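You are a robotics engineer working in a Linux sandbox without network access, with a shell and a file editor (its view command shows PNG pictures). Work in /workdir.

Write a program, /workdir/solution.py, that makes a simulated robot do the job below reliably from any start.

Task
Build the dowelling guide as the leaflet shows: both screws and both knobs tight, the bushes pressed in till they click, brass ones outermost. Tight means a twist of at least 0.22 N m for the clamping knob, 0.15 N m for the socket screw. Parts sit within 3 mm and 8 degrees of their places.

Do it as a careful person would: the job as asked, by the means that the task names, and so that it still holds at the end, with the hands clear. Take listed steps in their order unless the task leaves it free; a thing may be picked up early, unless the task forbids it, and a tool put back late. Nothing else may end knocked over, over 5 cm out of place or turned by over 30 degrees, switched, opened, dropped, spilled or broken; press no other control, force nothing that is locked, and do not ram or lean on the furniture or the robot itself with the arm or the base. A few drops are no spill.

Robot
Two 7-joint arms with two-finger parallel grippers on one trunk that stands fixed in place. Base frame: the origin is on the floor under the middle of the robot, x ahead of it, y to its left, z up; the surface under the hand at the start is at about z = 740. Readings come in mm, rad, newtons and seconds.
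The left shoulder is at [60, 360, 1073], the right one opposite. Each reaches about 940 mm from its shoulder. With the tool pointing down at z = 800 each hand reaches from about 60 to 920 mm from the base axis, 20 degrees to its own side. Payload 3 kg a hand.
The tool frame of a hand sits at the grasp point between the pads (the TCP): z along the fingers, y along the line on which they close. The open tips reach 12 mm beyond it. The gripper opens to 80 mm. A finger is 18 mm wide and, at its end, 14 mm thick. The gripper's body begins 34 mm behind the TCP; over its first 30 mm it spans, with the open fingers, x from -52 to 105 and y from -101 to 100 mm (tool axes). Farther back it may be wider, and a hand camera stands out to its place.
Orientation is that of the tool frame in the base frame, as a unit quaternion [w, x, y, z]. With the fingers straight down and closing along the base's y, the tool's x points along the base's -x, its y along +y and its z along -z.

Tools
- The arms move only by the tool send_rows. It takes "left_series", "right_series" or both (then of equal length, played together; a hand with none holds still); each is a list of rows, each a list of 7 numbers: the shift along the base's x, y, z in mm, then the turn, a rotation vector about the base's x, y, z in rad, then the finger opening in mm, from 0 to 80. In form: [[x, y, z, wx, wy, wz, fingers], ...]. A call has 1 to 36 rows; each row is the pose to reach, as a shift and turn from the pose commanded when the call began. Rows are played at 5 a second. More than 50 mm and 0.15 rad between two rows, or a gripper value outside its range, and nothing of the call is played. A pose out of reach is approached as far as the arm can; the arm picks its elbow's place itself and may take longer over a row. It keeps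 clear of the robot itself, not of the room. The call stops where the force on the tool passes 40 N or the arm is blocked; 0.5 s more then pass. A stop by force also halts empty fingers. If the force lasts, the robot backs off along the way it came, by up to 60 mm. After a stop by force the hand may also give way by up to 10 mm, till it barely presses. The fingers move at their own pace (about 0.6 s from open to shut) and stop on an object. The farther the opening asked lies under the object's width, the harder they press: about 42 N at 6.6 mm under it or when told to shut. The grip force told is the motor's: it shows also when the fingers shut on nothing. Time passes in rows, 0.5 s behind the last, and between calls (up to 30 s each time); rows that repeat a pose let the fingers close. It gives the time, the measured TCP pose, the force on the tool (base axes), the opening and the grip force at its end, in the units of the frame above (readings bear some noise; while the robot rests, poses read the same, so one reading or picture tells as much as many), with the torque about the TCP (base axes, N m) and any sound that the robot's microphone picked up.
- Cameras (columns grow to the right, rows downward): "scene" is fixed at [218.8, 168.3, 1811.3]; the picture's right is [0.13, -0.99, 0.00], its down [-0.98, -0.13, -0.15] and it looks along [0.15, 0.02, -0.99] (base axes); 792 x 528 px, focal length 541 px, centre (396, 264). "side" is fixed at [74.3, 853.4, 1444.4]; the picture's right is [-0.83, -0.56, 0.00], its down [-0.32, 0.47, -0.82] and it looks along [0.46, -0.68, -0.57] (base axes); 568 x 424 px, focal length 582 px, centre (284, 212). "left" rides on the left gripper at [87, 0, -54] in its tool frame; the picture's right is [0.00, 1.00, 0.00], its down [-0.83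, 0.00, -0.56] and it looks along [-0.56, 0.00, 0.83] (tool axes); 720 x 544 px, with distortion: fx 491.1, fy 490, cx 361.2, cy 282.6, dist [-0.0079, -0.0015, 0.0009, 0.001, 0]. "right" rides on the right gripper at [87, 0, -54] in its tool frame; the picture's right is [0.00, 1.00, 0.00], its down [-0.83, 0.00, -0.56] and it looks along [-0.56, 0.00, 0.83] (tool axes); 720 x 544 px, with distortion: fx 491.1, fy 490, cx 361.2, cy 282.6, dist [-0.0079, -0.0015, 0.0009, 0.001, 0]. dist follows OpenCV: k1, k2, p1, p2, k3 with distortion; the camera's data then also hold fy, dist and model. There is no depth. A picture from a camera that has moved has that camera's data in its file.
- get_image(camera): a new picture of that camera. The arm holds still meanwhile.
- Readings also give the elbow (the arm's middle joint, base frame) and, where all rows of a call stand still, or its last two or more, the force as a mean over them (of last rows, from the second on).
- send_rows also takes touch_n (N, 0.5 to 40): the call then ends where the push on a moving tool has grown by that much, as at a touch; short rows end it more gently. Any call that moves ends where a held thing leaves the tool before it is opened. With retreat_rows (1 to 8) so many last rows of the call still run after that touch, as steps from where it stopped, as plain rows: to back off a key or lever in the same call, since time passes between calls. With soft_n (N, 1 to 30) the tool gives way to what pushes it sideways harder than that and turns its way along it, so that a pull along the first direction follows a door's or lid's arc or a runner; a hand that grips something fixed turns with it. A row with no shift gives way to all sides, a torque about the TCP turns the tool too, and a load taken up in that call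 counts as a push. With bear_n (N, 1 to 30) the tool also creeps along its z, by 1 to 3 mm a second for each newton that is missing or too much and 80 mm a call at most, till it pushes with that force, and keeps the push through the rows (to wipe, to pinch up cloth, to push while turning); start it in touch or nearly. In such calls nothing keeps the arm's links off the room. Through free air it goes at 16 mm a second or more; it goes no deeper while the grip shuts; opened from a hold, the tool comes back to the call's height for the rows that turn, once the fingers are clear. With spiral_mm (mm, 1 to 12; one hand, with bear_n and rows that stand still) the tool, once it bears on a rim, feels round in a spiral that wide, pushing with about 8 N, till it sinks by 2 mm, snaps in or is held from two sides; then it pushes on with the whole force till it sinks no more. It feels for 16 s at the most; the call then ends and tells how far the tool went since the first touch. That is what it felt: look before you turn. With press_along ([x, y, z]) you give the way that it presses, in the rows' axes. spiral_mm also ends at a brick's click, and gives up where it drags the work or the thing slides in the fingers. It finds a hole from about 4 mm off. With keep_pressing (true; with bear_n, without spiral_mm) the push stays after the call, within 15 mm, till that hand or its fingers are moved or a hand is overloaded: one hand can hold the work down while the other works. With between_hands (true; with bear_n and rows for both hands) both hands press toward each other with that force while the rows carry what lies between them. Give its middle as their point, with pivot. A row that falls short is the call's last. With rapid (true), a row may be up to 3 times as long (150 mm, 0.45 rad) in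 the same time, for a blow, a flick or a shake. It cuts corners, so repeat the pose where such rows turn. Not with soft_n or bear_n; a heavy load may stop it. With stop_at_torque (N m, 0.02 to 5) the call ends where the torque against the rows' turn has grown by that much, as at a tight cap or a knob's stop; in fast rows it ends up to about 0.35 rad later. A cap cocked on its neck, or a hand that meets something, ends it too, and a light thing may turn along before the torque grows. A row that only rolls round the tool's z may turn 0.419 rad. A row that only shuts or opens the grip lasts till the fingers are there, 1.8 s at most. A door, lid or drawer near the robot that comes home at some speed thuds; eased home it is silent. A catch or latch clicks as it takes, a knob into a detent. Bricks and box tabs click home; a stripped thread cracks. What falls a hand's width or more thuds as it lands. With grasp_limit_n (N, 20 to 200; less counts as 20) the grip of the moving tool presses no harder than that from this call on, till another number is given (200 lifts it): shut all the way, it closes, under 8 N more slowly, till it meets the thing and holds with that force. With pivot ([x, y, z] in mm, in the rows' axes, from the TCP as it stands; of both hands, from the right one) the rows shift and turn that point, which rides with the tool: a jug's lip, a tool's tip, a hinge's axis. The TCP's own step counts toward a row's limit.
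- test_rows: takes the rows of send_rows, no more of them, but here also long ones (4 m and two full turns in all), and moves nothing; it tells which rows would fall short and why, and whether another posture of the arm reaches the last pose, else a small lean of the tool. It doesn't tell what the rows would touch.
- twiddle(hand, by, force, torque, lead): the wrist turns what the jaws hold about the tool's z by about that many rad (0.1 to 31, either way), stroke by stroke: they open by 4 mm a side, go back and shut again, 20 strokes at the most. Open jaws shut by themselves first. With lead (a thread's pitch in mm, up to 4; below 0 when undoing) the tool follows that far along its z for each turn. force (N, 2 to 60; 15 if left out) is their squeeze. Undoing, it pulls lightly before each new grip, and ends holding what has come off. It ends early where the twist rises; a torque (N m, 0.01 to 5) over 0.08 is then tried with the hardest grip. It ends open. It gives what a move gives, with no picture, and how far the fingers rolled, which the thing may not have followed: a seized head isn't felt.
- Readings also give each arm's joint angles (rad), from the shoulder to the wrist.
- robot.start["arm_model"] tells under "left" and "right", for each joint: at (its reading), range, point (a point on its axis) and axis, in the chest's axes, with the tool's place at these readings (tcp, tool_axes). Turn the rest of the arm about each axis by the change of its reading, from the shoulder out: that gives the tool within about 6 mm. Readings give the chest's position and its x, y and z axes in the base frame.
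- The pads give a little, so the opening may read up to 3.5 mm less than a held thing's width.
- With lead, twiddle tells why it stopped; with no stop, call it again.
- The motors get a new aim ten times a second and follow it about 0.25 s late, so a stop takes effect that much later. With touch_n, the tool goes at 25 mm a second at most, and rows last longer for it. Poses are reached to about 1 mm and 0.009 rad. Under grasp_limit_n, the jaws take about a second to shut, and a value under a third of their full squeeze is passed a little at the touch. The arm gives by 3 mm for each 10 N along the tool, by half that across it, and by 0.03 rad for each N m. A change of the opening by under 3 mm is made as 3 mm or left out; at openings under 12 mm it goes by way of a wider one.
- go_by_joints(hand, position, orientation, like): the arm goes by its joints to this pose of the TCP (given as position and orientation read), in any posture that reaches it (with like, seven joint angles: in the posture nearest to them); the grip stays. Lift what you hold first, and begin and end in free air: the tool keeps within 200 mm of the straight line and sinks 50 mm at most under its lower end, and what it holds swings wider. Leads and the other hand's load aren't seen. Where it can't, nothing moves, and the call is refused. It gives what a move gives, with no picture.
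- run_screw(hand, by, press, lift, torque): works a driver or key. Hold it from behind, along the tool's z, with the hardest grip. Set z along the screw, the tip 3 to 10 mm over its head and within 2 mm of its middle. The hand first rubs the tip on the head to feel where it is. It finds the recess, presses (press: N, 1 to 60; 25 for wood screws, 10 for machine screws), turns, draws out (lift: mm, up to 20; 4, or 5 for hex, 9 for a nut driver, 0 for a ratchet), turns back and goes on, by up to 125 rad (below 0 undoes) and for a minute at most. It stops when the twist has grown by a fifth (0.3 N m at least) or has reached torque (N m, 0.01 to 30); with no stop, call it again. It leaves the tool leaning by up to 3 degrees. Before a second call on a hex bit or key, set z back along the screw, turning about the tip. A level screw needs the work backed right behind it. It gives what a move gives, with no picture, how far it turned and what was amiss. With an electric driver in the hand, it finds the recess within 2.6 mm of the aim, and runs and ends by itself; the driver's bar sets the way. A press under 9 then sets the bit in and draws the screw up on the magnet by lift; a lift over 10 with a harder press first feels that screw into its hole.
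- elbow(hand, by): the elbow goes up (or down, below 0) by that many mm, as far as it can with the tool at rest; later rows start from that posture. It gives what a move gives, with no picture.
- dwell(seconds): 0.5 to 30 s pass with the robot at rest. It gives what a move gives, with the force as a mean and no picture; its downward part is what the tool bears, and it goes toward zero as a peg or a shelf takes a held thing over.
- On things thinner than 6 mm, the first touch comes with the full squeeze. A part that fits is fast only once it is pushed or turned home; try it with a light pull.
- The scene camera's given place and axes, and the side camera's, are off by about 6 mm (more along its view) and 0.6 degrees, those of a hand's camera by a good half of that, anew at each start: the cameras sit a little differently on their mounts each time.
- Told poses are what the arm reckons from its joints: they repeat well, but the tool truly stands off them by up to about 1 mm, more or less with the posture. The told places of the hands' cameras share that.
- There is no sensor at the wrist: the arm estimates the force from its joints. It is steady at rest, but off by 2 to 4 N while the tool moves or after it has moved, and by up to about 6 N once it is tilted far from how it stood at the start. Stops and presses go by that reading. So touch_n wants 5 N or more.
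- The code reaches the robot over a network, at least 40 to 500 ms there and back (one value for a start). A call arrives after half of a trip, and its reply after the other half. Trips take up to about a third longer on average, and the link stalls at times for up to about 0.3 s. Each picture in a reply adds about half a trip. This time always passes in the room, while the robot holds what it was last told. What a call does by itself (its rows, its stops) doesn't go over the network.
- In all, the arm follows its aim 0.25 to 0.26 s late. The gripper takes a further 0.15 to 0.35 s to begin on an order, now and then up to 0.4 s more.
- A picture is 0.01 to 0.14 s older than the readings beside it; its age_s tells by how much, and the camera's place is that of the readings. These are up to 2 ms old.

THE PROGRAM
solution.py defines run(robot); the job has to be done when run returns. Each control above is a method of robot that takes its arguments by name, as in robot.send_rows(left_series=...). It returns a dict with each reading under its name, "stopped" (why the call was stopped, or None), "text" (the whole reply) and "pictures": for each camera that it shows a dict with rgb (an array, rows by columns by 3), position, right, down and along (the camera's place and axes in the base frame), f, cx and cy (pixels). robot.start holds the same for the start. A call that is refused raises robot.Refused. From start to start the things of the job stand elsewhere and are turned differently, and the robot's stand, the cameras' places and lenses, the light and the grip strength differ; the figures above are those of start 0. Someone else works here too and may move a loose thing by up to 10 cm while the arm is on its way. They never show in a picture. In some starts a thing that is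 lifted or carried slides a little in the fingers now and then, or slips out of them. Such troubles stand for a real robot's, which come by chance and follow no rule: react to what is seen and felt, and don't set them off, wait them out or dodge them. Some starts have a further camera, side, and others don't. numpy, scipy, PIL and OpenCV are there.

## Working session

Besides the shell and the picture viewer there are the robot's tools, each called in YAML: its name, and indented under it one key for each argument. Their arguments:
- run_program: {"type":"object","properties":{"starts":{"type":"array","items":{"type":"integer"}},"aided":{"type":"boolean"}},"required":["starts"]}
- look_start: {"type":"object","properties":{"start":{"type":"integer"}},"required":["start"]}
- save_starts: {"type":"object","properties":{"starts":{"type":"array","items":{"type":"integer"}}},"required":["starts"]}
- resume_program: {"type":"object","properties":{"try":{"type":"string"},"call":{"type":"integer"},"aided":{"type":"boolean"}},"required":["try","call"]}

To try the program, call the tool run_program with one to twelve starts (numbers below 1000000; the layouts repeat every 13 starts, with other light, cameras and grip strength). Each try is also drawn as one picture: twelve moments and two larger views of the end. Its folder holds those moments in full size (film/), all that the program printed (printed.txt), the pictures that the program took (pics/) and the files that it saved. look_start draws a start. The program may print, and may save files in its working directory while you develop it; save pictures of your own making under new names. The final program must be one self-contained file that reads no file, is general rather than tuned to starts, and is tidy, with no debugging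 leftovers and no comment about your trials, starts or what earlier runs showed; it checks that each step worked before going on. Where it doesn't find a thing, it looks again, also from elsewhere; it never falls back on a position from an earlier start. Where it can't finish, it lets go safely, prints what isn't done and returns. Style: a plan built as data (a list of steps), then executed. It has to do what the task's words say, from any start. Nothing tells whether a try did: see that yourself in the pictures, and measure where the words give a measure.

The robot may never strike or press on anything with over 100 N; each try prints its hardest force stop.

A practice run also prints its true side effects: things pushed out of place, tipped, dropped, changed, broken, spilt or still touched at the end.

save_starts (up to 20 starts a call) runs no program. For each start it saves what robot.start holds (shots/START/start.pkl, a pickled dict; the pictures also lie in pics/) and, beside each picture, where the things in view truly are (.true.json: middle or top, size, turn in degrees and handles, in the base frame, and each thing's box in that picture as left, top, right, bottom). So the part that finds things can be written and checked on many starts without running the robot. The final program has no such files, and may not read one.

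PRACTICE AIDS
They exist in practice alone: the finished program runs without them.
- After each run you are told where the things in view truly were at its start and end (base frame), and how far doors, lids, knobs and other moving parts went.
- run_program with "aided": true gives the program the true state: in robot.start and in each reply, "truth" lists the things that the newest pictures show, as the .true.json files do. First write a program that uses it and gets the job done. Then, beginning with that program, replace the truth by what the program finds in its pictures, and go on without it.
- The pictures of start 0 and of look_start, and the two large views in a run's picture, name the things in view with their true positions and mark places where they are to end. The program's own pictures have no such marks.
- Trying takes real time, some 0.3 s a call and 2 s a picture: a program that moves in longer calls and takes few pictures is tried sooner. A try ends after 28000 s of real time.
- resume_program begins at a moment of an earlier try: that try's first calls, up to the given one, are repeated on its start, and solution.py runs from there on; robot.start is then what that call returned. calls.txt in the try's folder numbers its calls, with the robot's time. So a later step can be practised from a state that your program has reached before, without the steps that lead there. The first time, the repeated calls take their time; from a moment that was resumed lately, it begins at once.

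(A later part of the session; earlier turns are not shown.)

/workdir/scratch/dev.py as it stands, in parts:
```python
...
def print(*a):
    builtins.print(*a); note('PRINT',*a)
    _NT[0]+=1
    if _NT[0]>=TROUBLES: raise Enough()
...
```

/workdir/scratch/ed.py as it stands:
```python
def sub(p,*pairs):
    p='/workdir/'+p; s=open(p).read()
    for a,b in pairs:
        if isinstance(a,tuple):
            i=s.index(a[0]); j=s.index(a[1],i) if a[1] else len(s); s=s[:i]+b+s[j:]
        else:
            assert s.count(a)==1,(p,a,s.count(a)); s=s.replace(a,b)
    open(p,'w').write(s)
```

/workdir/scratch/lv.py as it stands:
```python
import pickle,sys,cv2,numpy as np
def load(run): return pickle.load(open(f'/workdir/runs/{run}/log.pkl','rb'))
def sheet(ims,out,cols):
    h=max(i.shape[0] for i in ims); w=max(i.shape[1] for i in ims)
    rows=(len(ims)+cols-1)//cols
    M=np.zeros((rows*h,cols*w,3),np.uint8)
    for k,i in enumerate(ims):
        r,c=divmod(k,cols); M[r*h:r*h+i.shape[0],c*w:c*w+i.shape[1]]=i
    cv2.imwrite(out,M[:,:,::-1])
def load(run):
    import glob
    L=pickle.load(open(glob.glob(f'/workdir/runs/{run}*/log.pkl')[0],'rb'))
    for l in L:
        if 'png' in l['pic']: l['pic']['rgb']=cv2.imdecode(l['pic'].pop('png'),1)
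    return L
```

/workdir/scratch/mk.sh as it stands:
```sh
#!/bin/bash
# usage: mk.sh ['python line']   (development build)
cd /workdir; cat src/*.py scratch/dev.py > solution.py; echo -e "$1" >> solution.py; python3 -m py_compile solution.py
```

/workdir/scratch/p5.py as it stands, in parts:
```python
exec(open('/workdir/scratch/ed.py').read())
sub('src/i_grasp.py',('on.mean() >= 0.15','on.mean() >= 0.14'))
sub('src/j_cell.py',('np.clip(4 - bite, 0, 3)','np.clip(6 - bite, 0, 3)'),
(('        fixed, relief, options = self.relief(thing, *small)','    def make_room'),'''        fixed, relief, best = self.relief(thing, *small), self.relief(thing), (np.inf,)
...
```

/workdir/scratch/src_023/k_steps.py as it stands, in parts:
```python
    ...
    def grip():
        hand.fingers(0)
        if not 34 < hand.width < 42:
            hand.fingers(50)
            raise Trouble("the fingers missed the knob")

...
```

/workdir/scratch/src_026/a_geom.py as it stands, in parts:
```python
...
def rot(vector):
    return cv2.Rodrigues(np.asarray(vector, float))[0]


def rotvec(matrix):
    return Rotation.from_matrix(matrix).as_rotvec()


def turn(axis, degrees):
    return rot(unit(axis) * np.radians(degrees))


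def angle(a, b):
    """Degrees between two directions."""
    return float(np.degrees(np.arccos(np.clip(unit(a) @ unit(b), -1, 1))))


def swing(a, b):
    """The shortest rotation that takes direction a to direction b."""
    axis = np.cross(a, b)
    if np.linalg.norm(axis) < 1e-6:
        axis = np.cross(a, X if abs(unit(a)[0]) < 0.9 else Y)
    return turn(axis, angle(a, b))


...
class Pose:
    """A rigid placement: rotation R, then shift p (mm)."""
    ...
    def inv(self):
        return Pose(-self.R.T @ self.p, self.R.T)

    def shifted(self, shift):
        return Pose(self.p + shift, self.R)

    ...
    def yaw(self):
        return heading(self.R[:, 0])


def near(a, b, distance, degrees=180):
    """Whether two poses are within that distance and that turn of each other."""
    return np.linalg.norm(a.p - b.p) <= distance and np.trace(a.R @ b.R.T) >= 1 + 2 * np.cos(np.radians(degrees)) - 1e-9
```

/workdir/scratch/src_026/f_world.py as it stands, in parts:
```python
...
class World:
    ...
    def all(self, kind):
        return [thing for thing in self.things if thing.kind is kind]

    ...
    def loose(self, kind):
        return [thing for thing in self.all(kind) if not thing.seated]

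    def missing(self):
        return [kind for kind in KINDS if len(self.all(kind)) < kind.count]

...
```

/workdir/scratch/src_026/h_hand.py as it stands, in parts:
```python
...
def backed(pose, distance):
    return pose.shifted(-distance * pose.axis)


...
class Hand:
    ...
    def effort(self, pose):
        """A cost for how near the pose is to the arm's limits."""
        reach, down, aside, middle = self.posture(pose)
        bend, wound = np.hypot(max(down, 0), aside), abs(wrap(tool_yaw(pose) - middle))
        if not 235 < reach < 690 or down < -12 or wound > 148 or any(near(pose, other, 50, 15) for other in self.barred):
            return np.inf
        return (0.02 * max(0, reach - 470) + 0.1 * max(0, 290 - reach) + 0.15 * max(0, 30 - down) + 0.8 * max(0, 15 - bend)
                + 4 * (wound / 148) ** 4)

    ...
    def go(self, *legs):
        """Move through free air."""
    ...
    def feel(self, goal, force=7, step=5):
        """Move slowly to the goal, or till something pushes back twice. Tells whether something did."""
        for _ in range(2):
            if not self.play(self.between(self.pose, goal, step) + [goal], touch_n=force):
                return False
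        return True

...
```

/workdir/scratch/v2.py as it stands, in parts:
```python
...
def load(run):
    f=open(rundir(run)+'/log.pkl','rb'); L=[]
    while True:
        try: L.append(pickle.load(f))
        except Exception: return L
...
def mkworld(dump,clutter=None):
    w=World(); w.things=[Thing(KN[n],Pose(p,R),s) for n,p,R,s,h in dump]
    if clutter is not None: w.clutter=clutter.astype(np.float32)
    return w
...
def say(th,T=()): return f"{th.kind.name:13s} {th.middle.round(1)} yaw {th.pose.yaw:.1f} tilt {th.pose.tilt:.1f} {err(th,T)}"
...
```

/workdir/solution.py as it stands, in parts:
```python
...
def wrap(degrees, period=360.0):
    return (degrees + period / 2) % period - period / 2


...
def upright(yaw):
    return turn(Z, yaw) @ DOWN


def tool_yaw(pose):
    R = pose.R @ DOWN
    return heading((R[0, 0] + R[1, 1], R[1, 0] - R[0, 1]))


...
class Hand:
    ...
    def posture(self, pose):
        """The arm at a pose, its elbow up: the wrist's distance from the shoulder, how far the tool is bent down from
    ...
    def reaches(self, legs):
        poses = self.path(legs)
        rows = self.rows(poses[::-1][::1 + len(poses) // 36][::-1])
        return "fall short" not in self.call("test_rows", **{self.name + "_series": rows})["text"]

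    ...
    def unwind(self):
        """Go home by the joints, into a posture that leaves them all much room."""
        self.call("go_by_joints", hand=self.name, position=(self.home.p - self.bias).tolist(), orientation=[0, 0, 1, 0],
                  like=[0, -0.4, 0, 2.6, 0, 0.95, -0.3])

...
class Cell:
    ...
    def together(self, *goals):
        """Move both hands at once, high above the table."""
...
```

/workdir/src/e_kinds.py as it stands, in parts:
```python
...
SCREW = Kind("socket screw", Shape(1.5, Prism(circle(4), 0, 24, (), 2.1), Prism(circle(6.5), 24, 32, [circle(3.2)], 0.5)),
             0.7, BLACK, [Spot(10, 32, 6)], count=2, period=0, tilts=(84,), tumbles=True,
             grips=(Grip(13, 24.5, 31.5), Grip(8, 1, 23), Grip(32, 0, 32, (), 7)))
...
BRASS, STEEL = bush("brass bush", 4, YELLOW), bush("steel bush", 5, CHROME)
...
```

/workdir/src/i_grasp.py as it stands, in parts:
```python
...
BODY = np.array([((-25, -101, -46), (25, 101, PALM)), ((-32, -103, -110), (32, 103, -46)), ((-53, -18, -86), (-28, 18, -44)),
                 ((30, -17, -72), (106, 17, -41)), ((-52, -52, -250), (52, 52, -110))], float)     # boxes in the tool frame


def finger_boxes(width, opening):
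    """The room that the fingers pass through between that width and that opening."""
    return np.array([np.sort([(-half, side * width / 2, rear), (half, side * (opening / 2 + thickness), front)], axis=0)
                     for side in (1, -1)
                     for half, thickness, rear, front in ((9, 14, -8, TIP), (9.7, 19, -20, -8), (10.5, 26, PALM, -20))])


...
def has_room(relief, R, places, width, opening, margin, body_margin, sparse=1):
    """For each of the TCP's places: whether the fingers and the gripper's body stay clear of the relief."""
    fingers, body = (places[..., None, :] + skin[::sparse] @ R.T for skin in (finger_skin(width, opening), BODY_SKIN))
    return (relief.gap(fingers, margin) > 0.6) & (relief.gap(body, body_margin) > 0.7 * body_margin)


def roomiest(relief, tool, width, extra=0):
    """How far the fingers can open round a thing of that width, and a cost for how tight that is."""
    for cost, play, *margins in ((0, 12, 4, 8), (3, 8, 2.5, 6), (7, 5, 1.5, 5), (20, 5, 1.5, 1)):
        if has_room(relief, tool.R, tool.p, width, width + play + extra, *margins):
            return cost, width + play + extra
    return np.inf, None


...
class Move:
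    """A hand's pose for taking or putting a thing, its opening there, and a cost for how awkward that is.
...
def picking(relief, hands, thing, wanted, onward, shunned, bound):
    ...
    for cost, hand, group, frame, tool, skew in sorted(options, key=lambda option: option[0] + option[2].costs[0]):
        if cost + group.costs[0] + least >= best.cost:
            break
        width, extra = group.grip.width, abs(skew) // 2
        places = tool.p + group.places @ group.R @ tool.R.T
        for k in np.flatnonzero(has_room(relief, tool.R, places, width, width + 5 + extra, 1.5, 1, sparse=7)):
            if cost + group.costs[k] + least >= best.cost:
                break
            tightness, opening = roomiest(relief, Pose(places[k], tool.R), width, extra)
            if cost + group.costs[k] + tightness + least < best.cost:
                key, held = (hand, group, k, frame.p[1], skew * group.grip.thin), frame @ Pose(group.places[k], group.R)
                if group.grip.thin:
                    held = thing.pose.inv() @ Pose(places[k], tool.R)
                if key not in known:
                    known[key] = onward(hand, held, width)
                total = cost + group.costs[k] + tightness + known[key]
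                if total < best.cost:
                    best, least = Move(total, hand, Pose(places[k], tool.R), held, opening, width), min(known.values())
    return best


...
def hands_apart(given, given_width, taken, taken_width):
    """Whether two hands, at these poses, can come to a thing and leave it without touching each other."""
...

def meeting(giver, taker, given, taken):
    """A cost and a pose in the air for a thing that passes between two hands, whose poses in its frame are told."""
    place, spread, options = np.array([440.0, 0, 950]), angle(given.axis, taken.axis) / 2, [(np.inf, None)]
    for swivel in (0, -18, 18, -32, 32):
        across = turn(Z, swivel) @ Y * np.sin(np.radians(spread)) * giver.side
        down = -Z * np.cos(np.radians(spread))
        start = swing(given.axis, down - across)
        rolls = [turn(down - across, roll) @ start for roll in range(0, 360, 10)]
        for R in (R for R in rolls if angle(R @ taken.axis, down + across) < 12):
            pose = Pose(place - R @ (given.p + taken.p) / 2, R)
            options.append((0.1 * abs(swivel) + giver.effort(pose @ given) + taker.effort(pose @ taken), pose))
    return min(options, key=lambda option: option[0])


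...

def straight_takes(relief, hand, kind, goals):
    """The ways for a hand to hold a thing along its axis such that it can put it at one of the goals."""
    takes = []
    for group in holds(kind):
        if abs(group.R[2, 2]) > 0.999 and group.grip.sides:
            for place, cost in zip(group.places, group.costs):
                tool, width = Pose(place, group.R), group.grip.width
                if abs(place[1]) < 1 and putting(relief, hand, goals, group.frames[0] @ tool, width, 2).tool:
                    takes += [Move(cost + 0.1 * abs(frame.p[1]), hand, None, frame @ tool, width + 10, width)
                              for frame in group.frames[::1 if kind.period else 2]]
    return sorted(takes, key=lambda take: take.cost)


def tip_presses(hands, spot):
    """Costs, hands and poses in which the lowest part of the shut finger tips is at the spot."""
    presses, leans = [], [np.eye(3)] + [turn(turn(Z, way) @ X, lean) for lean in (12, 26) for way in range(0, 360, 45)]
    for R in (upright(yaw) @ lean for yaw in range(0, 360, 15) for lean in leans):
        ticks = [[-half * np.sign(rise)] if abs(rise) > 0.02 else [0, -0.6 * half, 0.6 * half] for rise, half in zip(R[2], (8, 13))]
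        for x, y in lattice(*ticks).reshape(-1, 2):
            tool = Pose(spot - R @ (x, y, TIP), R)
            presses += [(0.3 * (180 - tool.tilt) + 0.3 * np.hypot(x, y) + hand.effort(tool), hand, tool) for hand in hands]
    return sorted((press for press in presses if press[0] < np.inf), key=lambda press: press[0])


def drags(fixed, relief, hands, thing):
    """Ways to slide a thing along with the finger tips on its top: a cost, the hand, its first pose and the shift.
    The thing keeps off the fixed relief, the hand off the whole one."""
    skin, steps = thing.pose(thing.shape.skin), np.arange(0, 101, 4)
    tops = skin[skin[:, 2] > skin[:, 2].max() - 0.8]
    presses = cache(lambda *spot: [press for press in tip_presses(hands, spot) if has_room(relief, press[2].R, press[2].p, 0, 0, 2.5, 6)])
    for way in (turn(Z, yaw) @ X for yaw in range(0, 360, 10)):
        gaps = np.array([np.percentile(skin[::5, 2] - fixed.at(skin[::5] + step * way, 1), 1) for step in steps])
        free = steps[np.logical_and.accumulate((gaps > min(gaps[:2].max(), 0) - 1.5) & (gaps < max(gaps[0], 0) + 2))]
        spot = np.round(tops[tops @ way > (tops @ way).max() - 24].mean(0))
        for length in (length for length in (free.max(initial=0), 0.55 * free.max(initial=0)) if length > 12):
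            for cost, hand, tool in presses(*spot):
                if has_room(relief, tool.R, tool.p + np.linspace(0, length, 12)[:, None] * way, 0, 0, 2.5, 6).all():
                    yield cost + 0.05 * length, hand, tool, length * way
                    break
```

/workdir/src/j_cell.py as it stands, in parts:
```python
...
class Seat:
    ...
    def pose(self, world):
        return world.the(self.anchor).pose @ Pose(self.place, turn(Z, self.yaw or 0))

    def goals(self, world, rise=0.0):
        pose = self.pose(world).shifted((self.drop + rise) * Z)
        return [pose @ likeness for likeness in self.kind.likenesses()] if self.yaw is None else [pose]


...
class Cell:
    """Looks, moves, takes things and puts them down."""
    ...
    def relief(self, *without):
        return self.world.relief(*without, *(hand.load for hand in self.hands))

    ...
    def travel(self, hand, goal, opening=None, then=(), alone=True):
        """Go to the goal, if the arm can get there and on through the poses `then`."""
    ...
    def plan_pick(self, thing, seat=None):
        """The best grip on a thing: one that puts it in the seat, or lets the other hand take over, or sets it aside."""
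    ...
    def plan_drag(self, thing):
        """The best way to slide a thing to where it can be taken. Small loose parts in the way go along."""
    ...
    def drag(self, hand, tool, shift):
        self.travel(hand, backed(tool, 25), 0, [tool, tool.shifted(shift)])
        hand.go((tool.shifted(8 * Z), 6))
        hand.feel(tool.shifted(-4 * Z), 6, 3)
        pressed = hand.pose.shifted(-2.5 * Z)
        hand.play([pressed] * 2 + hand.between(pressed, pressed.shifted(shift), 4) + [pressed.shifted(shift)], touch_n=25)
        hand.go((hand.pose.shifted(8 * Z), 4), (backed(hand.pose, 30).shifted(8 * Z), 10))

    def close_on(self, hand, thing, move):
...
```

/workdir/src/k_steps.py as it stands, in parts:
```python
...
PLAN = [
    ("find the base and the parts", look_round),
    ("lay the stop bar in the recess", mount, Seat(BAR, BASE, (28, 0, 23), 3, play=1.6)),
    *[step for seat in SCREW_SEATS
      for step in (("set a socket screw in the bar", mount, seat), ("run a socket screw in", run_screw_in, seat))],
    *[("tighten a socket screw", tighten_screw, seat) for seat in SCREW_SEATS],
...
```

View /workdir/scratch/o.png

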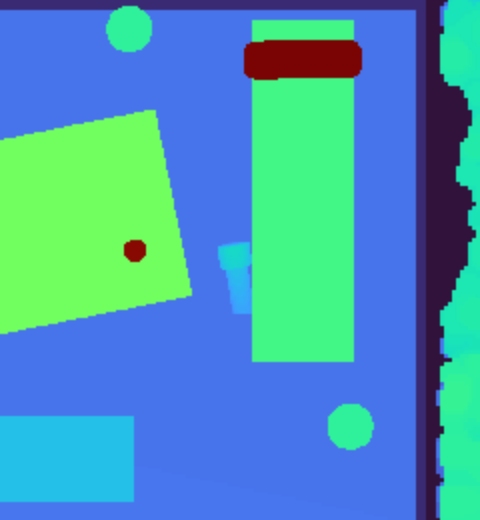

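```bash
cd /workdir; cat > scratch/p6.py <<'E'
exec(open('/workdir/scratch/ed.py').read())
sub('src/i_grasp.py',
('''def finger_boxes(width, opening):''','''ROOMS = ((0, 12, 4, 8), (3, 8, 2.5, 6), (7, 5, 1.5, 5), (20, 5, 1.5, 1))    # cost, the jaws' play, margins of fingers and body


def finger_boxes(width, opening):'''),
('''    for cost, play, *margins in ((0, 12, 4, 8), (3, 8, 2.5, 6), (7, 5, 1.5, 5), (20, 5, 1.5, 1)):''','''    for cost, play, *margins in ROOMS:'''),
(('    presses = cache(lambda *spot','    for way in (turn'),'''
    def tightness(tool, shifts=0):
        rooms = (cost for cost, _, *margins in ROOMS if has_room(relief, tool.R, tool.p + shifts, 0, 0, *margins, sparse=2).all())
        return next(rooms, np.inf)

    @cache
    def presses(*spot):
        found = [(cost + tightness(tool), cost, hand, tool) for cost, hand, tool in tip_presses(hands, spot)]
        return sorted((press for press in found if press[0] < np.inf), key=lambda press: press[0])[:150]

'''),
(('            for cost, hand, tool in presses(*spot):',None),'''            best = (np.inf,)
            for least, cost, hand, tool in presses(*spot):
                if least < best[0] and (cost := cost + tightness(tool, np.linspace(0, length, 12)[:, None] * way)) < best[0]:
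                    best = cost, hand, tool
            if best[1:]:
                yield best[0] + 0.05 * length, *best[1:], length * way
'''),
('''    return sorted((press for press in presses if press[0] < np.inf), key=lambda press: press[0])


def drags''','''    return [press for press in presses if press[0] < np.inf]


def drags'''))
s=open('/workdir/src/i_grasp.py').read().replace('''# boxes in the tool frame


ROOMS''','''# boxes in the tool frame
ROOMS'''); open('/workdir/src/i_grasp.py','w').write(s)
sub('src/j_cell.py',('''        self.travel(hand, backed(tool, 25), 0, [tool, tool.shifted(shift)])
        hand.go((tool.shifted(8 * Z), 6))
        hand.feel(tool.shifted(-4 * Z), 6, 3)
''','''        self.travel(hand, tool.shifted(60 * Z), 0, [tool, tool.shifted(shift)])
        hand.go((tool.shifted(40 * Z), 8))
        hand.feel(tool.shifted(-4 * Z), 6, 4)
'''),
('''        hand.go((hand.pose.shifted(8 * Z), 4), (backed(hand.pose, 30).shifted(8 * Z), 10))
''','''        hand.go((hand.pose.shifted(8 * Z), 4), (hand.pose.shifted(40 * Z), 10))
'''))
E
python3 scratch/p6.py; cat > scratch/w10.py <<'E'
exec(open('/workdir/scratch/v2.py').read())
import cProfile,pstats,signal
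def _mv(m): return f"cost {m.cost:5.1f} {m.hand.name:5s} p{m.tool.p} lean {180-m.tool.tilt:.0f} yaw {m.hand.yaw(m.tool):.0f} held{m.held.p.round(1)} psi {180-m.held.tilt:.0f} w {m.width} o {m.opening}" if m.tool else 'NONE'
st0=pickle.load(open('/workdir/shots/0/start.pkl','rb')); arg='14.0'
cell=Cell(NS(start=st0)); cell.world=w=mkworld(pickle.load(open(f'scratch/w{arg}.pkl','rb')),np.load(f'scratch/c{arg}.npy'))
for title,action,*a in PLAN:
    if action in (mount,press_in):
        seat=a[0]; th=min(w.loose(seat.kind),key=lambda t:np.linalg.norm(t.middle-seat.pose(w).p))
        if th.kind is STEEL:
            def bye(*a): raise KeyboardInterrupt
            signal.signal(signal.SIGALRM,bye); signal.alarm(40); pr=cProfile.Profile(); pr.enable()
            try: print(_mv(cell.plan_pick(th,seat)))
            except KeyboardInterrupt: pass
            pr.disable(); pstats.Stats(pr).sort_stats('cumtime').print_stats(10); 
            tk=straight_takes(cell.relief(th),cell.hands[1],STEEL,seat.goals(w,-1.2)); print(len(tk),sorted({(t.width,round(t.held.p[2],1)) for t in tk})); break
        th.pose=seat.pose(w).shifted(-seat.thread*Z); th.seated=True
E
timeout 100 python3 scratch/w10.py 2>&1 | grep -v "^$" | cut -c1-250
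```

```text
         32206490 function calls (32206489 primitive calls) in 39.998 seconds
   Ordered by: cumulative time
   List reduced from 179 to 10 due to restriction <10>
   ncalls  tottime  percall  cumtime  percall filename:lineno(function)
       66    0.028    0.000   76.759    1.163 /workdir/src/j_cell.py:272(<lambda>)
        2    0.003    0.001   40.854   20.427 /workdir/src/i_grasp.py:110(picking)
       66    0.051    0.001   37.997    0.576 /workdir/src/i_grasp.py:184(passing)
     1258    1.053    0.001   30.998    0.025 /workdir/src/i_grasp.py:170(meeting)
   216580    0.719    0.000   19.812    0.000 /workdir/src/h_hand.py:89(effort)
   216580    9.044    0.000   18.170    0.000 /workdir/src/h_hand.py:67(posture)
  1607306    3.641    0.000   10.221    0.000 /workdir/src/a_geom.py:15(unit)
     5516    0.083    0.000    7.438    0.001 /workdir/src/i_grasp.py:157(hands_apart)
    32660    3.544    0.000    6.607    0.000 /workdir/src/i_grasp.py:26(box_distance)
84 [(19.8, np.float64(24.0)), (19.8, np.float64(25.0)), (19.8, np.float64(26.0)), (19.8, np.float64(27.0)), (19.8, np.float64(28.0)), (19.8, np.float64(29.0)), (19.8, np.float64(30.0))]
```

```bash
cd /workdir; cat > scratch/p7.py <<'E'
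exec(open('/workdir/scratch/ed.py').read())
sub('src/i_grasp.py',
(('def meeting(','def straight_takes'),'''@cache
def meeting(giver, taker, relative, barred):
    """A cost and the giver's pose for passing a thing on. `relative` is the taker's rotation vector in the giver's
    frame; the answer holds as long as the same poses are barred."""
    place, relative, options = (440, 0, 950), rot(relative), [(np.inf, None)]
    spread = np.radians(angle(Z, relative @ Z) / 2)
    for swivel in (0, -18, 18, -32, 32):
        across, down = turn(Z, swivel) @ Y * np.sin(spread) * giver.side, -Z * np.cos(spread)
        start = swing(Z, down - across)
        for pose in (Pose(place, start @ turn(Z, roll)) for roll in range(0, 360, 10)):
            if angle(pose.R @ relative @ Z, down + across) < 12 and (effort := giver.effort(pose)) < np.inf:
                options.append((0.1 * abs(swivel) + effort + taker.effort(pose @ Pose(R=relative)), pose))
    return min(options, key=lambda option: option[0])


def passing(giver, given, width, takes):
    """The first of the other hand's takes that can be done, with its pose in the air."""
    for take in takes:
        if angle(given.axis, take.held.axis) > 72:
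            relative = given.inv() @ take.held
            cost, air = meeting(giver, take.hand, tuple(rotvec(relative.R).round(2)), (*giver.barred, *take.hand.barred))
            if air and hands_apart(given, width, take.held, take.width):
                return replace(take, cost=take.cost + cost, tool=air @ relative)
    return Move()


'''))
E
python3 scratch/p7.py; timeout 100 python3 scratch/w10.py 2>&1 | grep -v "^$" | cut -c1-200
```

```text
cost  92.8 right p[283.17 143.94 763.88] lean 8 yaw 107 held[ 1.  -0.6 -4.1] psi 173 w 14 o 26
         34831350 function calls (34831344 primitive calls) in 35.888 seconds
   Ordered by: cumulative time
   List reduced from 250 to 10 due to restriction <10>
   ncalls  tottime  percall  cumtime  percall filename:lineno(function)
        1    0.003    0.003   35.889   35.889 /workdir/src/j_cell.py:260(plan_pick)
        3    0.519    0.173   35.860   11.953 /workdir/src/i_grasp.py:110(picking)
     1645    0.003    0.000   18.349    0.011 /workdir/src/j_cell.py:272(<lambda>)
     1645    0.477    0.000   17.914    0.011 /workdir/src/i_grasp.py:185(passing)
   152441    0.256    0.000   14.097    0.000 /workdir/src/i_grasp.py:39(has_room)
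   104515    0.144    0.000   11.448    0.000 /workdir/src/i_grasp.py:45(roomiest)
   304882    0.760    0.000    9.383    0.000 /workdir/src/f_world.py:33(gap)
   304882    2.475    0.000    8.011    0.000 /workdir/src/f_world.py:27(at)
   138180    1.601    0.000    6.755    0.000 /workdir/src/a_geom.py:24(rotvec)
      480    0.273    0.001    6.548    0.014 /workdir/src/i_grasp.py:170(meeting)
84 [(19.8, np.float64(24.0)), (19.8, np.float64(25.0)), (19.8, np.float64(26.0)), (19.8, np.float64(27.0)), (19.8, np.float64(28.0)), (19.8, np.float64(29.0)), (19.8, np.float64(30.0))]
```

```bash
cd /workdir; cat > scratch/w11.py <<'E'
exec(open('/workdir/scratch/v2.py').read())
def _mv(m): return f"cost {m.cost:5.1f} {m.hand.name:5s} p{m.tool.p} lean {180-m.tool.tilt:.0f} yaw {m.hand.yaw(m.tool):.0f} held{m.held.p.round(1)} psi {180-m.held.tilt:.0f} w {m.width} o {m.opening}" if m.tool else 'NONE'
st0=pickle.load(open('/workdir/shots/0/start.pkl','rb')); arg='14.0'
cell=Cell(NS(start=st0)); cell.world=w=mkworld(pickle.load(open(f'scratch/w{arg}.pkl','rb')),np.load(f'scratch/c{arg}.npy'))
L,R=cell.hands
for a in (90,120,135,150,165,173,180):
    print(a,[round(meeting(L,R,tuple(rotvec(turn(Y,a)@turn(Z,r)).round(2)),())[0],1) for r in range(0,360,45)],[round(meeting(L,R,tuple(rotvec(turn(Y,-a)@turn(Z,r)).round(2)),())[0],1) for r in range(0,360,90)])
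for title,action,*a in PLAN:
    if action in (mount,press_in):
        seat=a[0]; th=min(w.loose(seat.kind),key=lambda t:np.linalg.norm(t.middle-seat.pose(w).p))
        if th.kind is STEEL:
            print(say(th)); th.pose=Pose((380,60,752+19.8),turn(Y,180)); t=time.time(); print(_mv(cell.plan_pick(th,seat)),time.time()-t); break
        th.pose=seat.pose(w).shifted(-seat.thread*Z); th.seated=True
E
timeout 200 python3 scratch/w11.py 2>&1 | sed 's/np.float64//g'| cut -c1-200; grep -h "hand_over" runs/025*/trace.txt runs/026*/trace.txt | grep -v pic | cut -c1-130 | head -20
```

```text
90 [(6.1), (11.3), (11.7), (6.1), (5.0), (4.8), (4.8), (5.0)] [(6.5), (6.4), (7.7), (12.5)]
120 [(10.1), (12.9), inf, (11.4), (9.6), (9.3), (9.3), (9.4)] [(10.1), (9.7), (10.6), inf]
135 [inf, inf, inf, inf, inf, inf, inf, inf] [inf, inf, inf, inf]
150 [inf, inf, inf, inf, inf, inf, inf, inf] [inf, inf, inf, inf]
165 [inf, inf, inf, inf, inf, inf, inf, inf] [inf, inf, inf, inf]
173 [inf, inf, inf, inf, inf, inf, inf, inf] [inf, inf, inf, inf]
180 [inf, inf, inf, inf, inf, inf, inf, inf] [inf, inf, inf, inf]
steel bush    [283.5 142.8 749.9] yaw 77.5 tilt 180.0 
cost  92.3 right p[380.59  61.02 765.88] lean 7 yaw 60 held[-0.6  1.   5.9] psi 173 w 19.8 o 31.8 28.418155431747437
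hand_over cost 6.2 right p[443.3 -13.  953. ] lean 45 yaw 95 held[ 0.   0.  36.2] psi 0 w 13 o 23  [0.9, 1.08] cpu 0.3
hand_over cost 8.1 right p[443.  -11.8 955.3] lean 43 yaw 95 held[ 0.   0.  37.2] psi 0 w 13 o 23  [1.01, 1.08] cpu 0.3
hand_over cost 18.8 left p[441.1  16.  951.5] lean 60 yaw 120 held[ 0.   0.  38.2] psi 0 w 13 o 23  [0.79, 0.45, 0.84, 0.44, 1.04]
hand_over cost 8.1 right p[442.3 -11.4 955.8] lean 43 yaw 95 held[ 0.   0.  37.2] psi 0 w 13 o 23  [1.03, 1.06] cpu 0.3
hand_over cost 8.1 right p[441.8 -11.3 954.6] lean 44 yaw 95 held[ 0.   0.  37.2] psi 0 w 13 o 23  [1.09, 1.06] cpu 0.3
hand_over cost 8.1 left p[441.8  12.9 954.7] lean 44 yaw -95 held[ 0.   0.  37.2] psi 0 w 13 o 23  [0.95, 1.07] cpu 0.3
hand_over cost 6.2 right p[441.6 -11.3 955.9] lean 43 yaw 95 held[ 0.   0.  36.2] psi 0 w 13 o 23  [0.92, 1.02] cpu 0.3
hand_over cost 8.1 right p[442.4 -10.6 955.4] lean 42 yaw 95 held[ 0.   0.  37.2] psi 0 w 13 o 23  [1.09, 1.08] cpu 0.3
hand_over cost 6.2 left p[441.8  11.4 954.9] lean 43 yaw -95 held[ 0.   0.  36.2] psi 0 w 13 o 23  [1.03, 1.03] cpu 0.3
hand_over cost 8.1 right p[442.2 -11.6 956.9] lean 43 yaw 95 held[ 0.   0.  37.2] psi 0 w 13 o 23  [1.08, 1.08] cpu 0.3
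hand_over cost 8.1 right p[442.2 -10.8 956. ] lean 42 yaw 95 held[ 0.   0.  37.2] psi 0 w 13 o 23  [1.01, 1.06] cpu 0.3
hand_over cost 8.1 right p[441.6  -9.9 956.6] lean 41 yaw 95 held[ 0.   0.  37.2] psi 0 w 13 o 23  [0.99, 1.09] cpu 0.3
hand_over cost 8.1 left p[442.7  11.1 955.5] lean 42 yaw -95 held[ 0.   0.  37.2] psi 0 w 13 o 23  [1.15, 1.08] cpu 0.3
hand_over cost 8.1 right p[442.4 -11.6 955.4] lean 42 yaw 95 held[ 0.   0.  37.2] psi 0 w 13 o 23  [0.99, 1.06] cpu 0.3
hand_over cost 11.6 right p[441.9 -12.6 954.3] lean 44 yaw 78 held[ 0.   0.  38.2] psi 0 w 13 o 23  [1.0, 1.09] cpu 0.3
hand_over cost 8.1 right p[441.8 -11.  954.5] lean 43 yaw 95 held[ 0.   0.  37.2] psi 0 w 13 o 23  [1.0, 1.05] cpu 0.3
hand_over cost 7.5 right p[443.2 -13.3 958.4] lean 51 yaw -87 held[ 0.   0.  32.2] psi 0 w 13 o 23  [1.02, 1.11] cpu 0.3
```

```bash
cd /workdir; cat src/*.py > solution.py; cat >> solution.py <<'E'

def run(robot):
    cell=Cell(robot); cell.together(*(h.home for h in cell.hands))
    for h in cell.hands: h.unwind()
    for h in cell.hands:
        for x,z in ((440,950),(520,950)):
            for spread in (60,70,80,90):
                s=np.radians(spread); axis=np.array([0,-np.sin(s)*h.side,-np.cos(s)]); out=''
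                for yaw in range(-180,180,30):
                    pose=Pose((x,0,z),swing(-Z,axis)@upright(yaw)); b=backed(pose,150)
                    reach,down,aside,mid=h.posture(pose)
                    w=wrap(tool_yaw(pose)-mid)
                    ok=h.reaches([(b,42),(pose,25)])
                    out+=f' {w:.0f}{"+" if ok else "-"}'
                print(h.name,x,spread,f'reach {reach:.0f} down {down:.0f} aside {aside:.0f}',out)
    for spread in (75,90):
        for h in cell.hands:
            s=np.radians(spread); axis=np.array([0,-np.sin(s)*h.side,-np.cos(s)])
            p=Pose((440,25*h.side,950),swing(-Z,axis)@upright(0)); mid=h.posture(p)[3]
            p=Pose(p.p,swing(-Z,axis)@upright(mid))
            try: h.go((backed(p,150),42),(p,25))
            except Trouble as e: print(e)
            print(spread,h.name,h.readings[h.name+'_joint angles'],h.readings[h.name+'_force'],h.readings[h.name+'_elbow'])
        for h in cell.hands: h.go((backed(h.pose,150),25)); h.go((h.home,42)); print(h.readings[h.name+'_joint angles'])
E
```

```text
(no output)
```

run_program:
  starts: [0]
  aided: true

```text
start 0: the program ran to its end; ended at 71 s after 207 calls; force stops 0; side effects: none; picture: runs/028_start0/film.png
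truly, at the start (base frame, mm): dowelling guide base middle [481.0, 115.0, 788.0], turned -90.0 degrees; aluminium stop bar middle [576.0, 126.0, 761.0], turned -86.0 degrees; blue guide plate middle [382.0, 115.0, 757.0], turned -90.0 degrees; spacer block middle [345.0, 270.0, 763.0], turned -128.0 degrees; wide washer middle [492.0, 300.0, 767.0], turned -90.0 degrees; spacer block middle [620.0, -22.0, 754.0], turned 90.0 degrees; wide washer middle [548.0, 300.0, 767.0], turned -90.0 degrees; clamping knob middle [423.0, 313.0, 765.0], turned 9.0 degrees; socket screw middle [627.0, 123.0, 746.0], turned 168.0 degrees; clamping knob middle [286.0, 197.0, 765.0], turned -164.0 degrees; socket screw middle [332.0, -100.0, 757.0], turned -105.0 degrees; brass bush middle [265.0, 75.0, 753.0], turned -3.0 degrees; steel bush middle [263.0, -12.0, 753.0], turned 12.0 degrees; steel bush middle [530.0, 249.0, 762.0], turned 71.0 degrees; brass bush middle [324.0, -6.0, 762.0], turned -56.0 degrees; t-handle hex key middle [582.0, -75.0, 810.0], turned -90.0 degrees
truly, at the end (base frame, mm): dowelling guide base middle [481.0, 115.0, 788.0], turned -90.0 degrees; aluminium stop bar middle [576.0, 126.0, 761.0], turned -86.0 degrees; blue guide plate middle [382.0, 115.0, 757.0], turned -90.0 degrees; spacer block middle [345.0, 270.0, 763.0], turned -128.0 degrees; wide washer middle [492.0, 300.0, 767.0], turned -90.0 degrees; spacer block middle [620.0, -22.0, 754.0], turned 90.0 degrees; wide washer middle [548.0, 300.0, 767.0], turned -90.0 degrees; clamping knob middle [423.0, 313.0, 765.0], turned 9.0 degrees; socket screw middle [627.0, 123.0, 746.0], turned 168.0 degrees; clamping knob middle [286.0, 197.0, 765.0], turned -164.0 degrees; socket screw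 middle [332.0, -100.0, 757.0], turned -105.0 degrees; brass bush middle [265.0, 75.0, 753.0], turned -3.0 degrees; steel bush middle [263.0, -12.0, 753.0], turned 12.0 degrees; steel bush middle [530.0, 249.0, 762.0], turned 71.0 degrees; brass bush middle [324.0, -6.0, 762.0], turned -56.0 degrees; pale filler stick middle [366.0, 457.0, 765.0], turned 90.0 degrees
left 440 60 reach 416 down -5 aside -47  179+ -151+ -121+ -91+ -61+ -31+ -1+ 29+ 59+ 89+ 119+ 149+
left 440 70 reach 409 down -19 aside -56  170- -160+ -130+ -100+ -70+ -40+ -10+ 20+ 50+ 80+ 110+ 140+
left 440 80 reach 404 down -38 aside -63  163+ -167+ -137+ -107+ -77+ -47+ -17+ 13+ 43+ 73+ 103+ 133+
left 440 90 reach 404 down -65 aside -68  158+ -172+ -142+ -112+ -82+ -52+ -22+ 8+ 38+ 68+ 98+ 128+
left 520 60 reach 473 down 2 aside -50  -176+ -146+ -116+ -86+ -56+ -26+ 4+ 34+ 64+ 94+ 124+ 154+
left 520 70 reach 470 down -11 aside -59  175- -155+ -125+ -95+ -65+ -35+ -5+ 25+ 55+ 85+ 115+ 145+
left 520 80 reach 467 down -30 aside -66  169- -161+ -131+ -101+ -71+ -41+ -11+ 19+ 49+ 79+ 109+ 139+
left 520 90 reach 468 down -60 aside -71  163+ -167+ -137+ -107+ -77+ -47+ -17+ 13+ 43+ 73+ 103+ 133+
right 440 60 reach 416 down -5 aside 47  -179+ -149+ -119+ -89+ -59+ -29+ 1+ 31+ 61+ 91+ 121+ 151+
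right 440 70 reach 409 down -19 aside 56  -170- -140+ -110+ -80+ -50+ -20+ 10+ 40+ 70+ 100+ 130+ 160+
right 440 80 reach 404 down -38 aside 63  -163+ -133+ -103+ -73+ -43+ -13+ 17+ 47+ 77+ 107+ 137+ 167+
right 440 90 reach 404 down -65 aside 68  -158+ -128+ -98+ -68+ -38+ -8+ 22+ 52+ 82+ 112+ 142+ 172+
right 520 60 reach 473 down 2 aside 50  176+ -154+ -124+ -94+ -64+ -34+ -4+ 26+ 56+ 86+ 116+ 146+
right 520 70 reach 469 down -11 aside 59  -175- -145+ -115+ -85+ -55+ -25+ 5+ 35+ 65+ 95+ 125+ 155+
right 520 80 reach 467 down -30 aside 66  -169- -139+ -109+ -79+ -49+ -19+ 11+ 41+ 71+ 101+ 131+ 161+
right 520 90 reach 468 down -60 aside 71  -163+ -133+ -103+ -73+ -43+ -13+ 17+ 47+ 77+ 107+ 137+ 167+
75 left [0.518, 0.112, -0.087, 2.536, 1.833, 1.145, -0.834] [-1.0, 0.6, 0.5] [164.9, 308.0, 1378.2]
75 right [0.522, 0.115, -0.094, 2.536, 1.834, 1.154, -0.838] [-2.9, -6.1, -2.7] [166.0, -307.8, 1377.0]
[-0.133, -0.433, -0.143, 2.597, -0.072, 0.976, -0.229]
[-0.161, -0.431, -0.117, 2.595, -0.061, 0.976, -0.234]
90 left [0.442, 0.241, -0.091, 2.529, 1.911, 1.464, -0.827] [-0.9, 1.7, 0.3] [203.0, 300.1, 1360.0]
90 right [0.466, 0.239, -0.115, 2.531, 1.913, 1.466, -0.829] [-1.2, -4.1, -1.5] [202.1, -298.9, 1361.1]
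[-0.106, -0.431, -0.168, 2.594, -0.087, 0.977, -0.211]
[-0.108, -0.431, -0.171, 2.592, -0.08, 0.984, -0.209]
```

```bash
cd /workdir; cat > scratch/p8.py <<'E'
exec(open('/workdir/scratch/ed.py').read())
sub('src/h_hand.py',
('''        if not 235 < reach < 690 or down < -12 or wound > 148 or any(near(pose, other, 50, 15) for other in self.barred):
''','''        barred = any(near(pose, other, 50, 15) for other in self.barred)
        if barred or not 235 < reach < 690 or down < -12 and abs(aside) < 52 or wound > 148:
'''),('0.15 * max(0, 30 - down)','0.15 * np.clip(30 - down, 0, 50)'))
sub('src/i_grasp.py',('(440, 0, 950), rot','(440, 0, 975), rot'),
(('            tightness, opening = roomiest(relief, Pose(places[k], tool.R), width, extra)','    return best\n'),'''            key, place = (hand, group, k, frame.p[1], skew * group.grip.thin), Pose(places[k], tool.R)
            if cost + group.costs[k] + known.get(key, least) < best.cost:
                tightness, opening = roomiest(relief, place, width, extra)
                held = thing.pose.inv() @ place if group.grip.thin else frame @ Pose(group.places[k], group.R)
                if tightness < np.inf and key not in known:
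                    known[key] = onward(hand, held, width)
                if (total := cost + group.costs[k] + tightness + known.get(key, 0)) < best.cost:
                    best, least = Move(total, hand, place, held, opening, width), min(known.values())
'''))
E
python3 scratch/p8.py; cat > scratch/u8.py <<'E'
# plan all picks offline
exec(open('/workdir/scratch/v2.py').read())
def _mv(m): return f"cost {m.cost:5.1f} {m.hand.name:5s} lean {180-m.tool.tilt:.0f} yaw {m.hand.yaw(m.tool):.0f} held{m.held.p.round(1)} psi {180-m.held.tilt:.0f} w {m.width} o {m.opening}" if m.tool else 'NONE'
st0=pickle.load(open('/workdir/shots/0/start.pkl','rb'))
for arg in sys.argv[1:]:
    cell=Cell(NS(start=st0)); cell.world=w=mkworld(pickle.load(open(f'scratch/w{arg}.pkl','rb')),np.load(f'scratch/c{arg}.npy')); print('==',arg,'missing',[k.name for k in w.missing()]); t0=time.process_time()
    for title,action,*a in PLAN:
        if action in (mount,press_in):
            seat=a[0]; things=sorted(w.loose(seat.kind),key=lambda t:np.linalg.norm(t.middle-seat.pose(w).p))
            if not things: continue
            for th in things:
                t=time.process_time(); m=cell.plan_pick(th,seat)
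                if m.cost>58 or m.cost>30 and th.kind is not SCREW or time.process_time()-t>10: print(f'  {say(th)[:60]:60s}',_mv(m),f'cpu {time.process_time()-t:.0f}')
                if m.tool: break
            else:
                th=things[0]; t=time.process_time()
                if p:=cell.plan_drag(th):
                    h,tool,sh=p; th.pose=th.pose.shifted(sh); print('     drag',h.name,tool.p.round(),f'lean {180-tool.tilt:.0f} yaw {h.yaw(tool):.0f}',sh.round(),f'cpu {time.process_time()-t:.0f}',_mv(cell.plan_pick(th,seat)))
                else: print('     no drag')
            th.pose=seat.pose(w).shifted(-seat.thread*Z); th.seated=True
    print('  cpu %.0f'%(time.process_time()-t0))
E
(timeout 560 python3 -u scratch/u8.py 19.0 20.0 21.0 22.0 23.0 24.0 25.0 > scratch/o1.txt 2>&1 &) ; timeout 560 python3 -u scratch/u8.py 14.0 15.0 16.0 17.0 18.0 0; sleep 15; cat scratch/o1.txt
```

```text
== 14.0 missing []
  stop bar      [669.8 104.2 752. ] yaw 177.9 tilt 0.0         cost  43.9 left  lean 8 yaw -92 held[ 0.   0.  26.7] psi 0 w 22 o 31 cpu 2
  socket screw  [522.1 -92.7 757.1] yaw 99.0 tilt 79.8         NONE cpu 5
  socket screw  [522.1 -92.7 757.1] yaw 99.0 tilt 79.8         NONE cpu 3
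     drag left [540. -85. 782.] lean 26 yaw -75 [-100.    0.    0.] cpu 3 cost  46.8 left  lean 3 yaw 9 held[ 0.   9.1 13.2] psi 83 w 8 o 20
  steel bush    [283.5 142.8 749.9] yaw 77.5 tilt 180.0        cost  54.1 right lean 0 yaw 107 held[-0.   0.  -4.2] psi 180 w 14 o 26 cpu 5
  cpu 51
== 15.0 missing []
  socket screw  [567.1  60.7 757.3] yaw -92.4 tilt 81.1        cost  96.6 right lean 27 yaw 168 held[ 2.2  8.2 31.4] psi 52 w 13 o 29 cpu 6
  socket screw  [ 488.6 -217.1  756.9] yaw 34.2 tilt 82.7      cost  88.0 right lean 30 yaw 124 held[ 0.  12.   9.8] psi 112 w 8 o 13 cpu 6
  knob          [ 340.4 -142.6  758.8] yaw -91.4 tilt 91.5     cost  44.7 left  lean 2 yaw -184 held[-3.2  1.9  1.5] psi 90 w 18.2 o 30.2 cpu 2
  cpu 43
== 16.0 missing []
  socket screw  [643.6 144.6 745.1] yaw 53.6 tilt 83.3         cost  95.8 right lean 36 yaw 152 held[ 3.5 13.  12.9] psi 120 w 8 o 28 cpu 6
  socket screw  [263.  141.9 747.8] yaw -143.2 tilt 83.1       cost  99.5 right lean 17 yaw 124 held[ 2.8 10.5 28.3] psi 75 w 13 o 21 cpu 6
  knob          [646.7  -1.  755. ] yaw 30.8 tilt 53.5         cost  88.8 right lean 8 yaw 5 held[-8.1  0.  25.7] psi 52 w 37.6 o 57.6 cpu 1
  steel bush    [240.    9.7 749.9] yaw 24.3 tilt 180.0        cost  55.3 right lean 7 yaw 69 held[ 0.8 -0.8 -4.1] psi 173 w 14 o 26 cpu 8
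  cpu 29
== 17.0 missing []
  socket screw  [ 671.6 -143.1  748.5] yaw 171.4 tilt 81.5     cost  99.8 right lean 15 yaw -6 held[-2.8 10.6 16. ] psi 90 w 32 o 44 cpu 7
  socket screw  [ 541.9 -231.   757.4] yaw -58.0 tilt 81.2     NONE cpu 3
     drag left [ 528. -229.  779.] lean 12 yaw -135 [-100.    0.    0.] cpu 15 cost  57.0 right lean 16 yaw 32 held[ 0.  11.  10.5] psi 97 w 8 o 20
  steel bush    [290.6 -77.2 749.9] yaw 179.4 tilt 180.0       cost  54.1 left  lean 7 yaw -61 held[-0.6 -1.  -4.1] psi 173 w 14 o 26 cpu 4
  cpu 49
== 18.0 missing ['socket screw']
  socket screw  [611.2 -44.4 756.7] yaw -163.1 tilt 80.9       cost  91.5 left  lean 2 yaw -73 held[ 0.   7.7 24. ] psi 82 w 13 o 18 cpu 5
  spacer        [298.5 125.8 753.1] yaw 14.1 tilt 7.4          cost  30.1 right lean 2 yaw 194 held[ 0.6 -0.  15.5] psi 8 w 30 o 42 cpu 0
  brass bush    [284.4  60.2 749.9] yaw 178.4 tilt 180.0       cost  55.0 right lean 8 yaw 58 held[-0.6  1.  -4.1] psi 173 w 14 o 26 cpu 3
  cpu 31
== 19.0 missing []
  socket screw  [ 617.6 -145.3  757.3] yaw 1.3 tilt 81.7       cost  67.1 left  lean 7 yaw -91 held[ 3.  11.3  8.5] psi 83 w 8 o 20 cpu 4
  socket screw  [ 539.8 -191.   757.4] yaw 87.5 tilt 80.8      NONE cpu 3
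     drag right [ 553. -186.  782.] lean 26 yaw 0 [-25.  21.   0.] cpu 21 NONE
  brass bush    [ 500.1 -171.2  761.9] yaw -0.8 tilt 0.0       cost  33.2 left  lean 22 yaw -63 held[ 1.5 -2.7 26.4] psi 15 w 19.8 o 35.8 cpu 7
  cpu 57
== 20.0 missing []
  socket screw  [671.6  62.3 745.9] yaw 105.0 tilt 90.6        cost  82.6 left  lean 1 yaw 15 held[ 0.  10.7 18. ] psi 90 w 13 o 21 cpu 7
  socket screw  [604.4 -46.8 756.2] yaw 18.7 tilt 83.2         cost  88.4 left  lean 7 yaw -73 held[ 3.1 11.6 13.6] psi 83 w 8 o 17 cpu 3
  cpu 32
== 21.0 missing []
  socket screw  [ 451.8 -292.4  758.7] yaw 7.5 tilt 81.6       cost  45.6 left  lean 1 yaw -82 held[ 0.   7.1 12.9] psi 83 w 8 o 20 cpu 10
  cpu 30
== 22.0 missing []
  spacer        [ 409.7 -233.8  763. ] yaw 5.6 tilt 0.0        cost  30.2 left  lean 0 yaw -84 held[ 0.   0.  15.7] psi 0 w 30 o 42 cpu 0
  brass bush    [763.7 -90.7 749. ] yaw 85.5 tilt 177.3        cost  63.0 right lean 10 yaw -5 held[ 0.  -6.3 -4.4] psi 172 w 14 o 26 cpu 2
  cpu 26
== 23.0 missing []
  stop bar      [701.7 -56.  749. ] yaw 177.2 tilt 0.0         NONE cpu 3
     drag left [710.   3. 771.] lean 12 yaw -0 [  0. 100.   0.] cpu 24 cost  31.8 left  lean 16 yaw -93 held[  0.  -30.   25.7] psi 0 w 22 o 38
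  socket screw  [ 489.8 -210.   756.8] yaw -101.7 tilt 81.4    cost 106.3 left  lean 7 yaw -102 held[-0.  13.2 16. ] psi 90 w 32 o 52 cpu 6
  socket screw  [ 534.4 -221.6  757.1] yaw 69.2 tilt 81.7      cost  91.3 right lean 1 yaw -21 held[ 0.   7.8 31.5] psi 83 w 13 o 18 cpu 6
  brass bush    [688.5  43.2 749. ] yaw 95.5 tilt 73.0         cost  81.3 left  lean 2 yaw 5 held[ 0.   4.7 16.2] psi 75 w 19.8 o 31.8 cpu 14
  brass bush    [290.  252.5 749.9] yaw 179.8 tilt 180.0       cost  55.6 right lean 0 yaw 105 held[-0.  -0.  -4.2] psi 180 w 14 o 26 cpu 4
  cpu 67
== 24.0 missing []Traceback (most recent call last):
  File "/workdir/scratch/u8.py", line 6, in <module>
    cell=Cell(NS(start=st0)); cell.world=w=mkworld(pickle.load(open(f'scratch/w{arg}.pkl','rb')),np.load(f'scratch/c{arg}.npy')); print('==',arg,'missing',[k.name for k in w.missing()]); t0=time.process_time()
                                                                                                 ~~~~~~~^^^^^^^^^^^^^^^^^^^^^^^
    fid = stack.enter_context(open(os.fspath(file), "rb"))
                              ~~~~^^^^^^^^^^^^^^^^^^^^^^^
FileNotFoundError: [Errno 2] No such file or directory: 'scratch/c0.npy'
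```

```bash
cd /workdir; pkill -f u8.py; tail -12 scratch/o1.txt | cut -c1-170; sed -i "s/^_wrap('set_aside'.*/_wrap('set_aside',lambda c,r,*a:'')\n_wrap('plan_drag',lambda c,r,*a:r and f'{r[0].name} {r[1].p} lean {180-r[1].tilt:.0f} shift {r[2]}')/" scratch/dev.py; scratch/mk.sh 'LIMIT=5400; TROUBLES=8'; tail -1 solution.py
```

```text
  socket screw  [ 534.4 -221.6  757.1] yaw 69.2 tilt 81.7      cost  91.3 right lean 1 yaw -21 held[ 0.   7.8 31.5] psi 83 w 13 o 18 cpu 6
  brass bush    [688.5  43.2 749. ] yaw 95.5 tilt 73.0         cost  81.3 left  lean 2 yaw 5 held[ 0.   4.7 16.2] psi 75 w 19.8 o 31.8 cpu 14
  brass bush    [290.  252.5 749.9] yaw 179.8 tilt 180.0       cost  55.6 right lean 0 yaw 105 held[-0.  -0.  -4.2] psi 180 w 14 o 26 cpu 4
  cpu 67
== 24.0 missing []
  socket screw  [565.2 -54.5 757.3] yaw 156.1 tilt 81.2        cost  92.2 right lean 6 yaw 62 held[ 1.6  5.8 34.8] psi 75 w 13 o 29 cpu 11
  socket screw  [ 250.3 -124.8  746.1] yaw 56.7 tilt 73.8      cost  75.3 left  lean 1 yaw -33 held[ 0.  12.4 10.2] psi 75 w 8 o 20 cpu 4
  brass bush    [261.9 328.2 747.4] yaw -179.0 tilt 74.6       cost  84.3 right lean 8 yaw 91 held[ 0.  11.5  6.3] psi 83 w 19.8 o 27.8 cpu 9
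  cpu 40
== 25.0 missing []
  spacer        [ 408.5 -278.4  763. ] yaw 159.6 tilt 0.0      cost  31.6 left  lean 0 yaw -110 held[ 0.   0.  15.7] psi 0 w 30 o 42 cpu 0
  cpu 33
LIMIT=5400; TROUBLES=8
```

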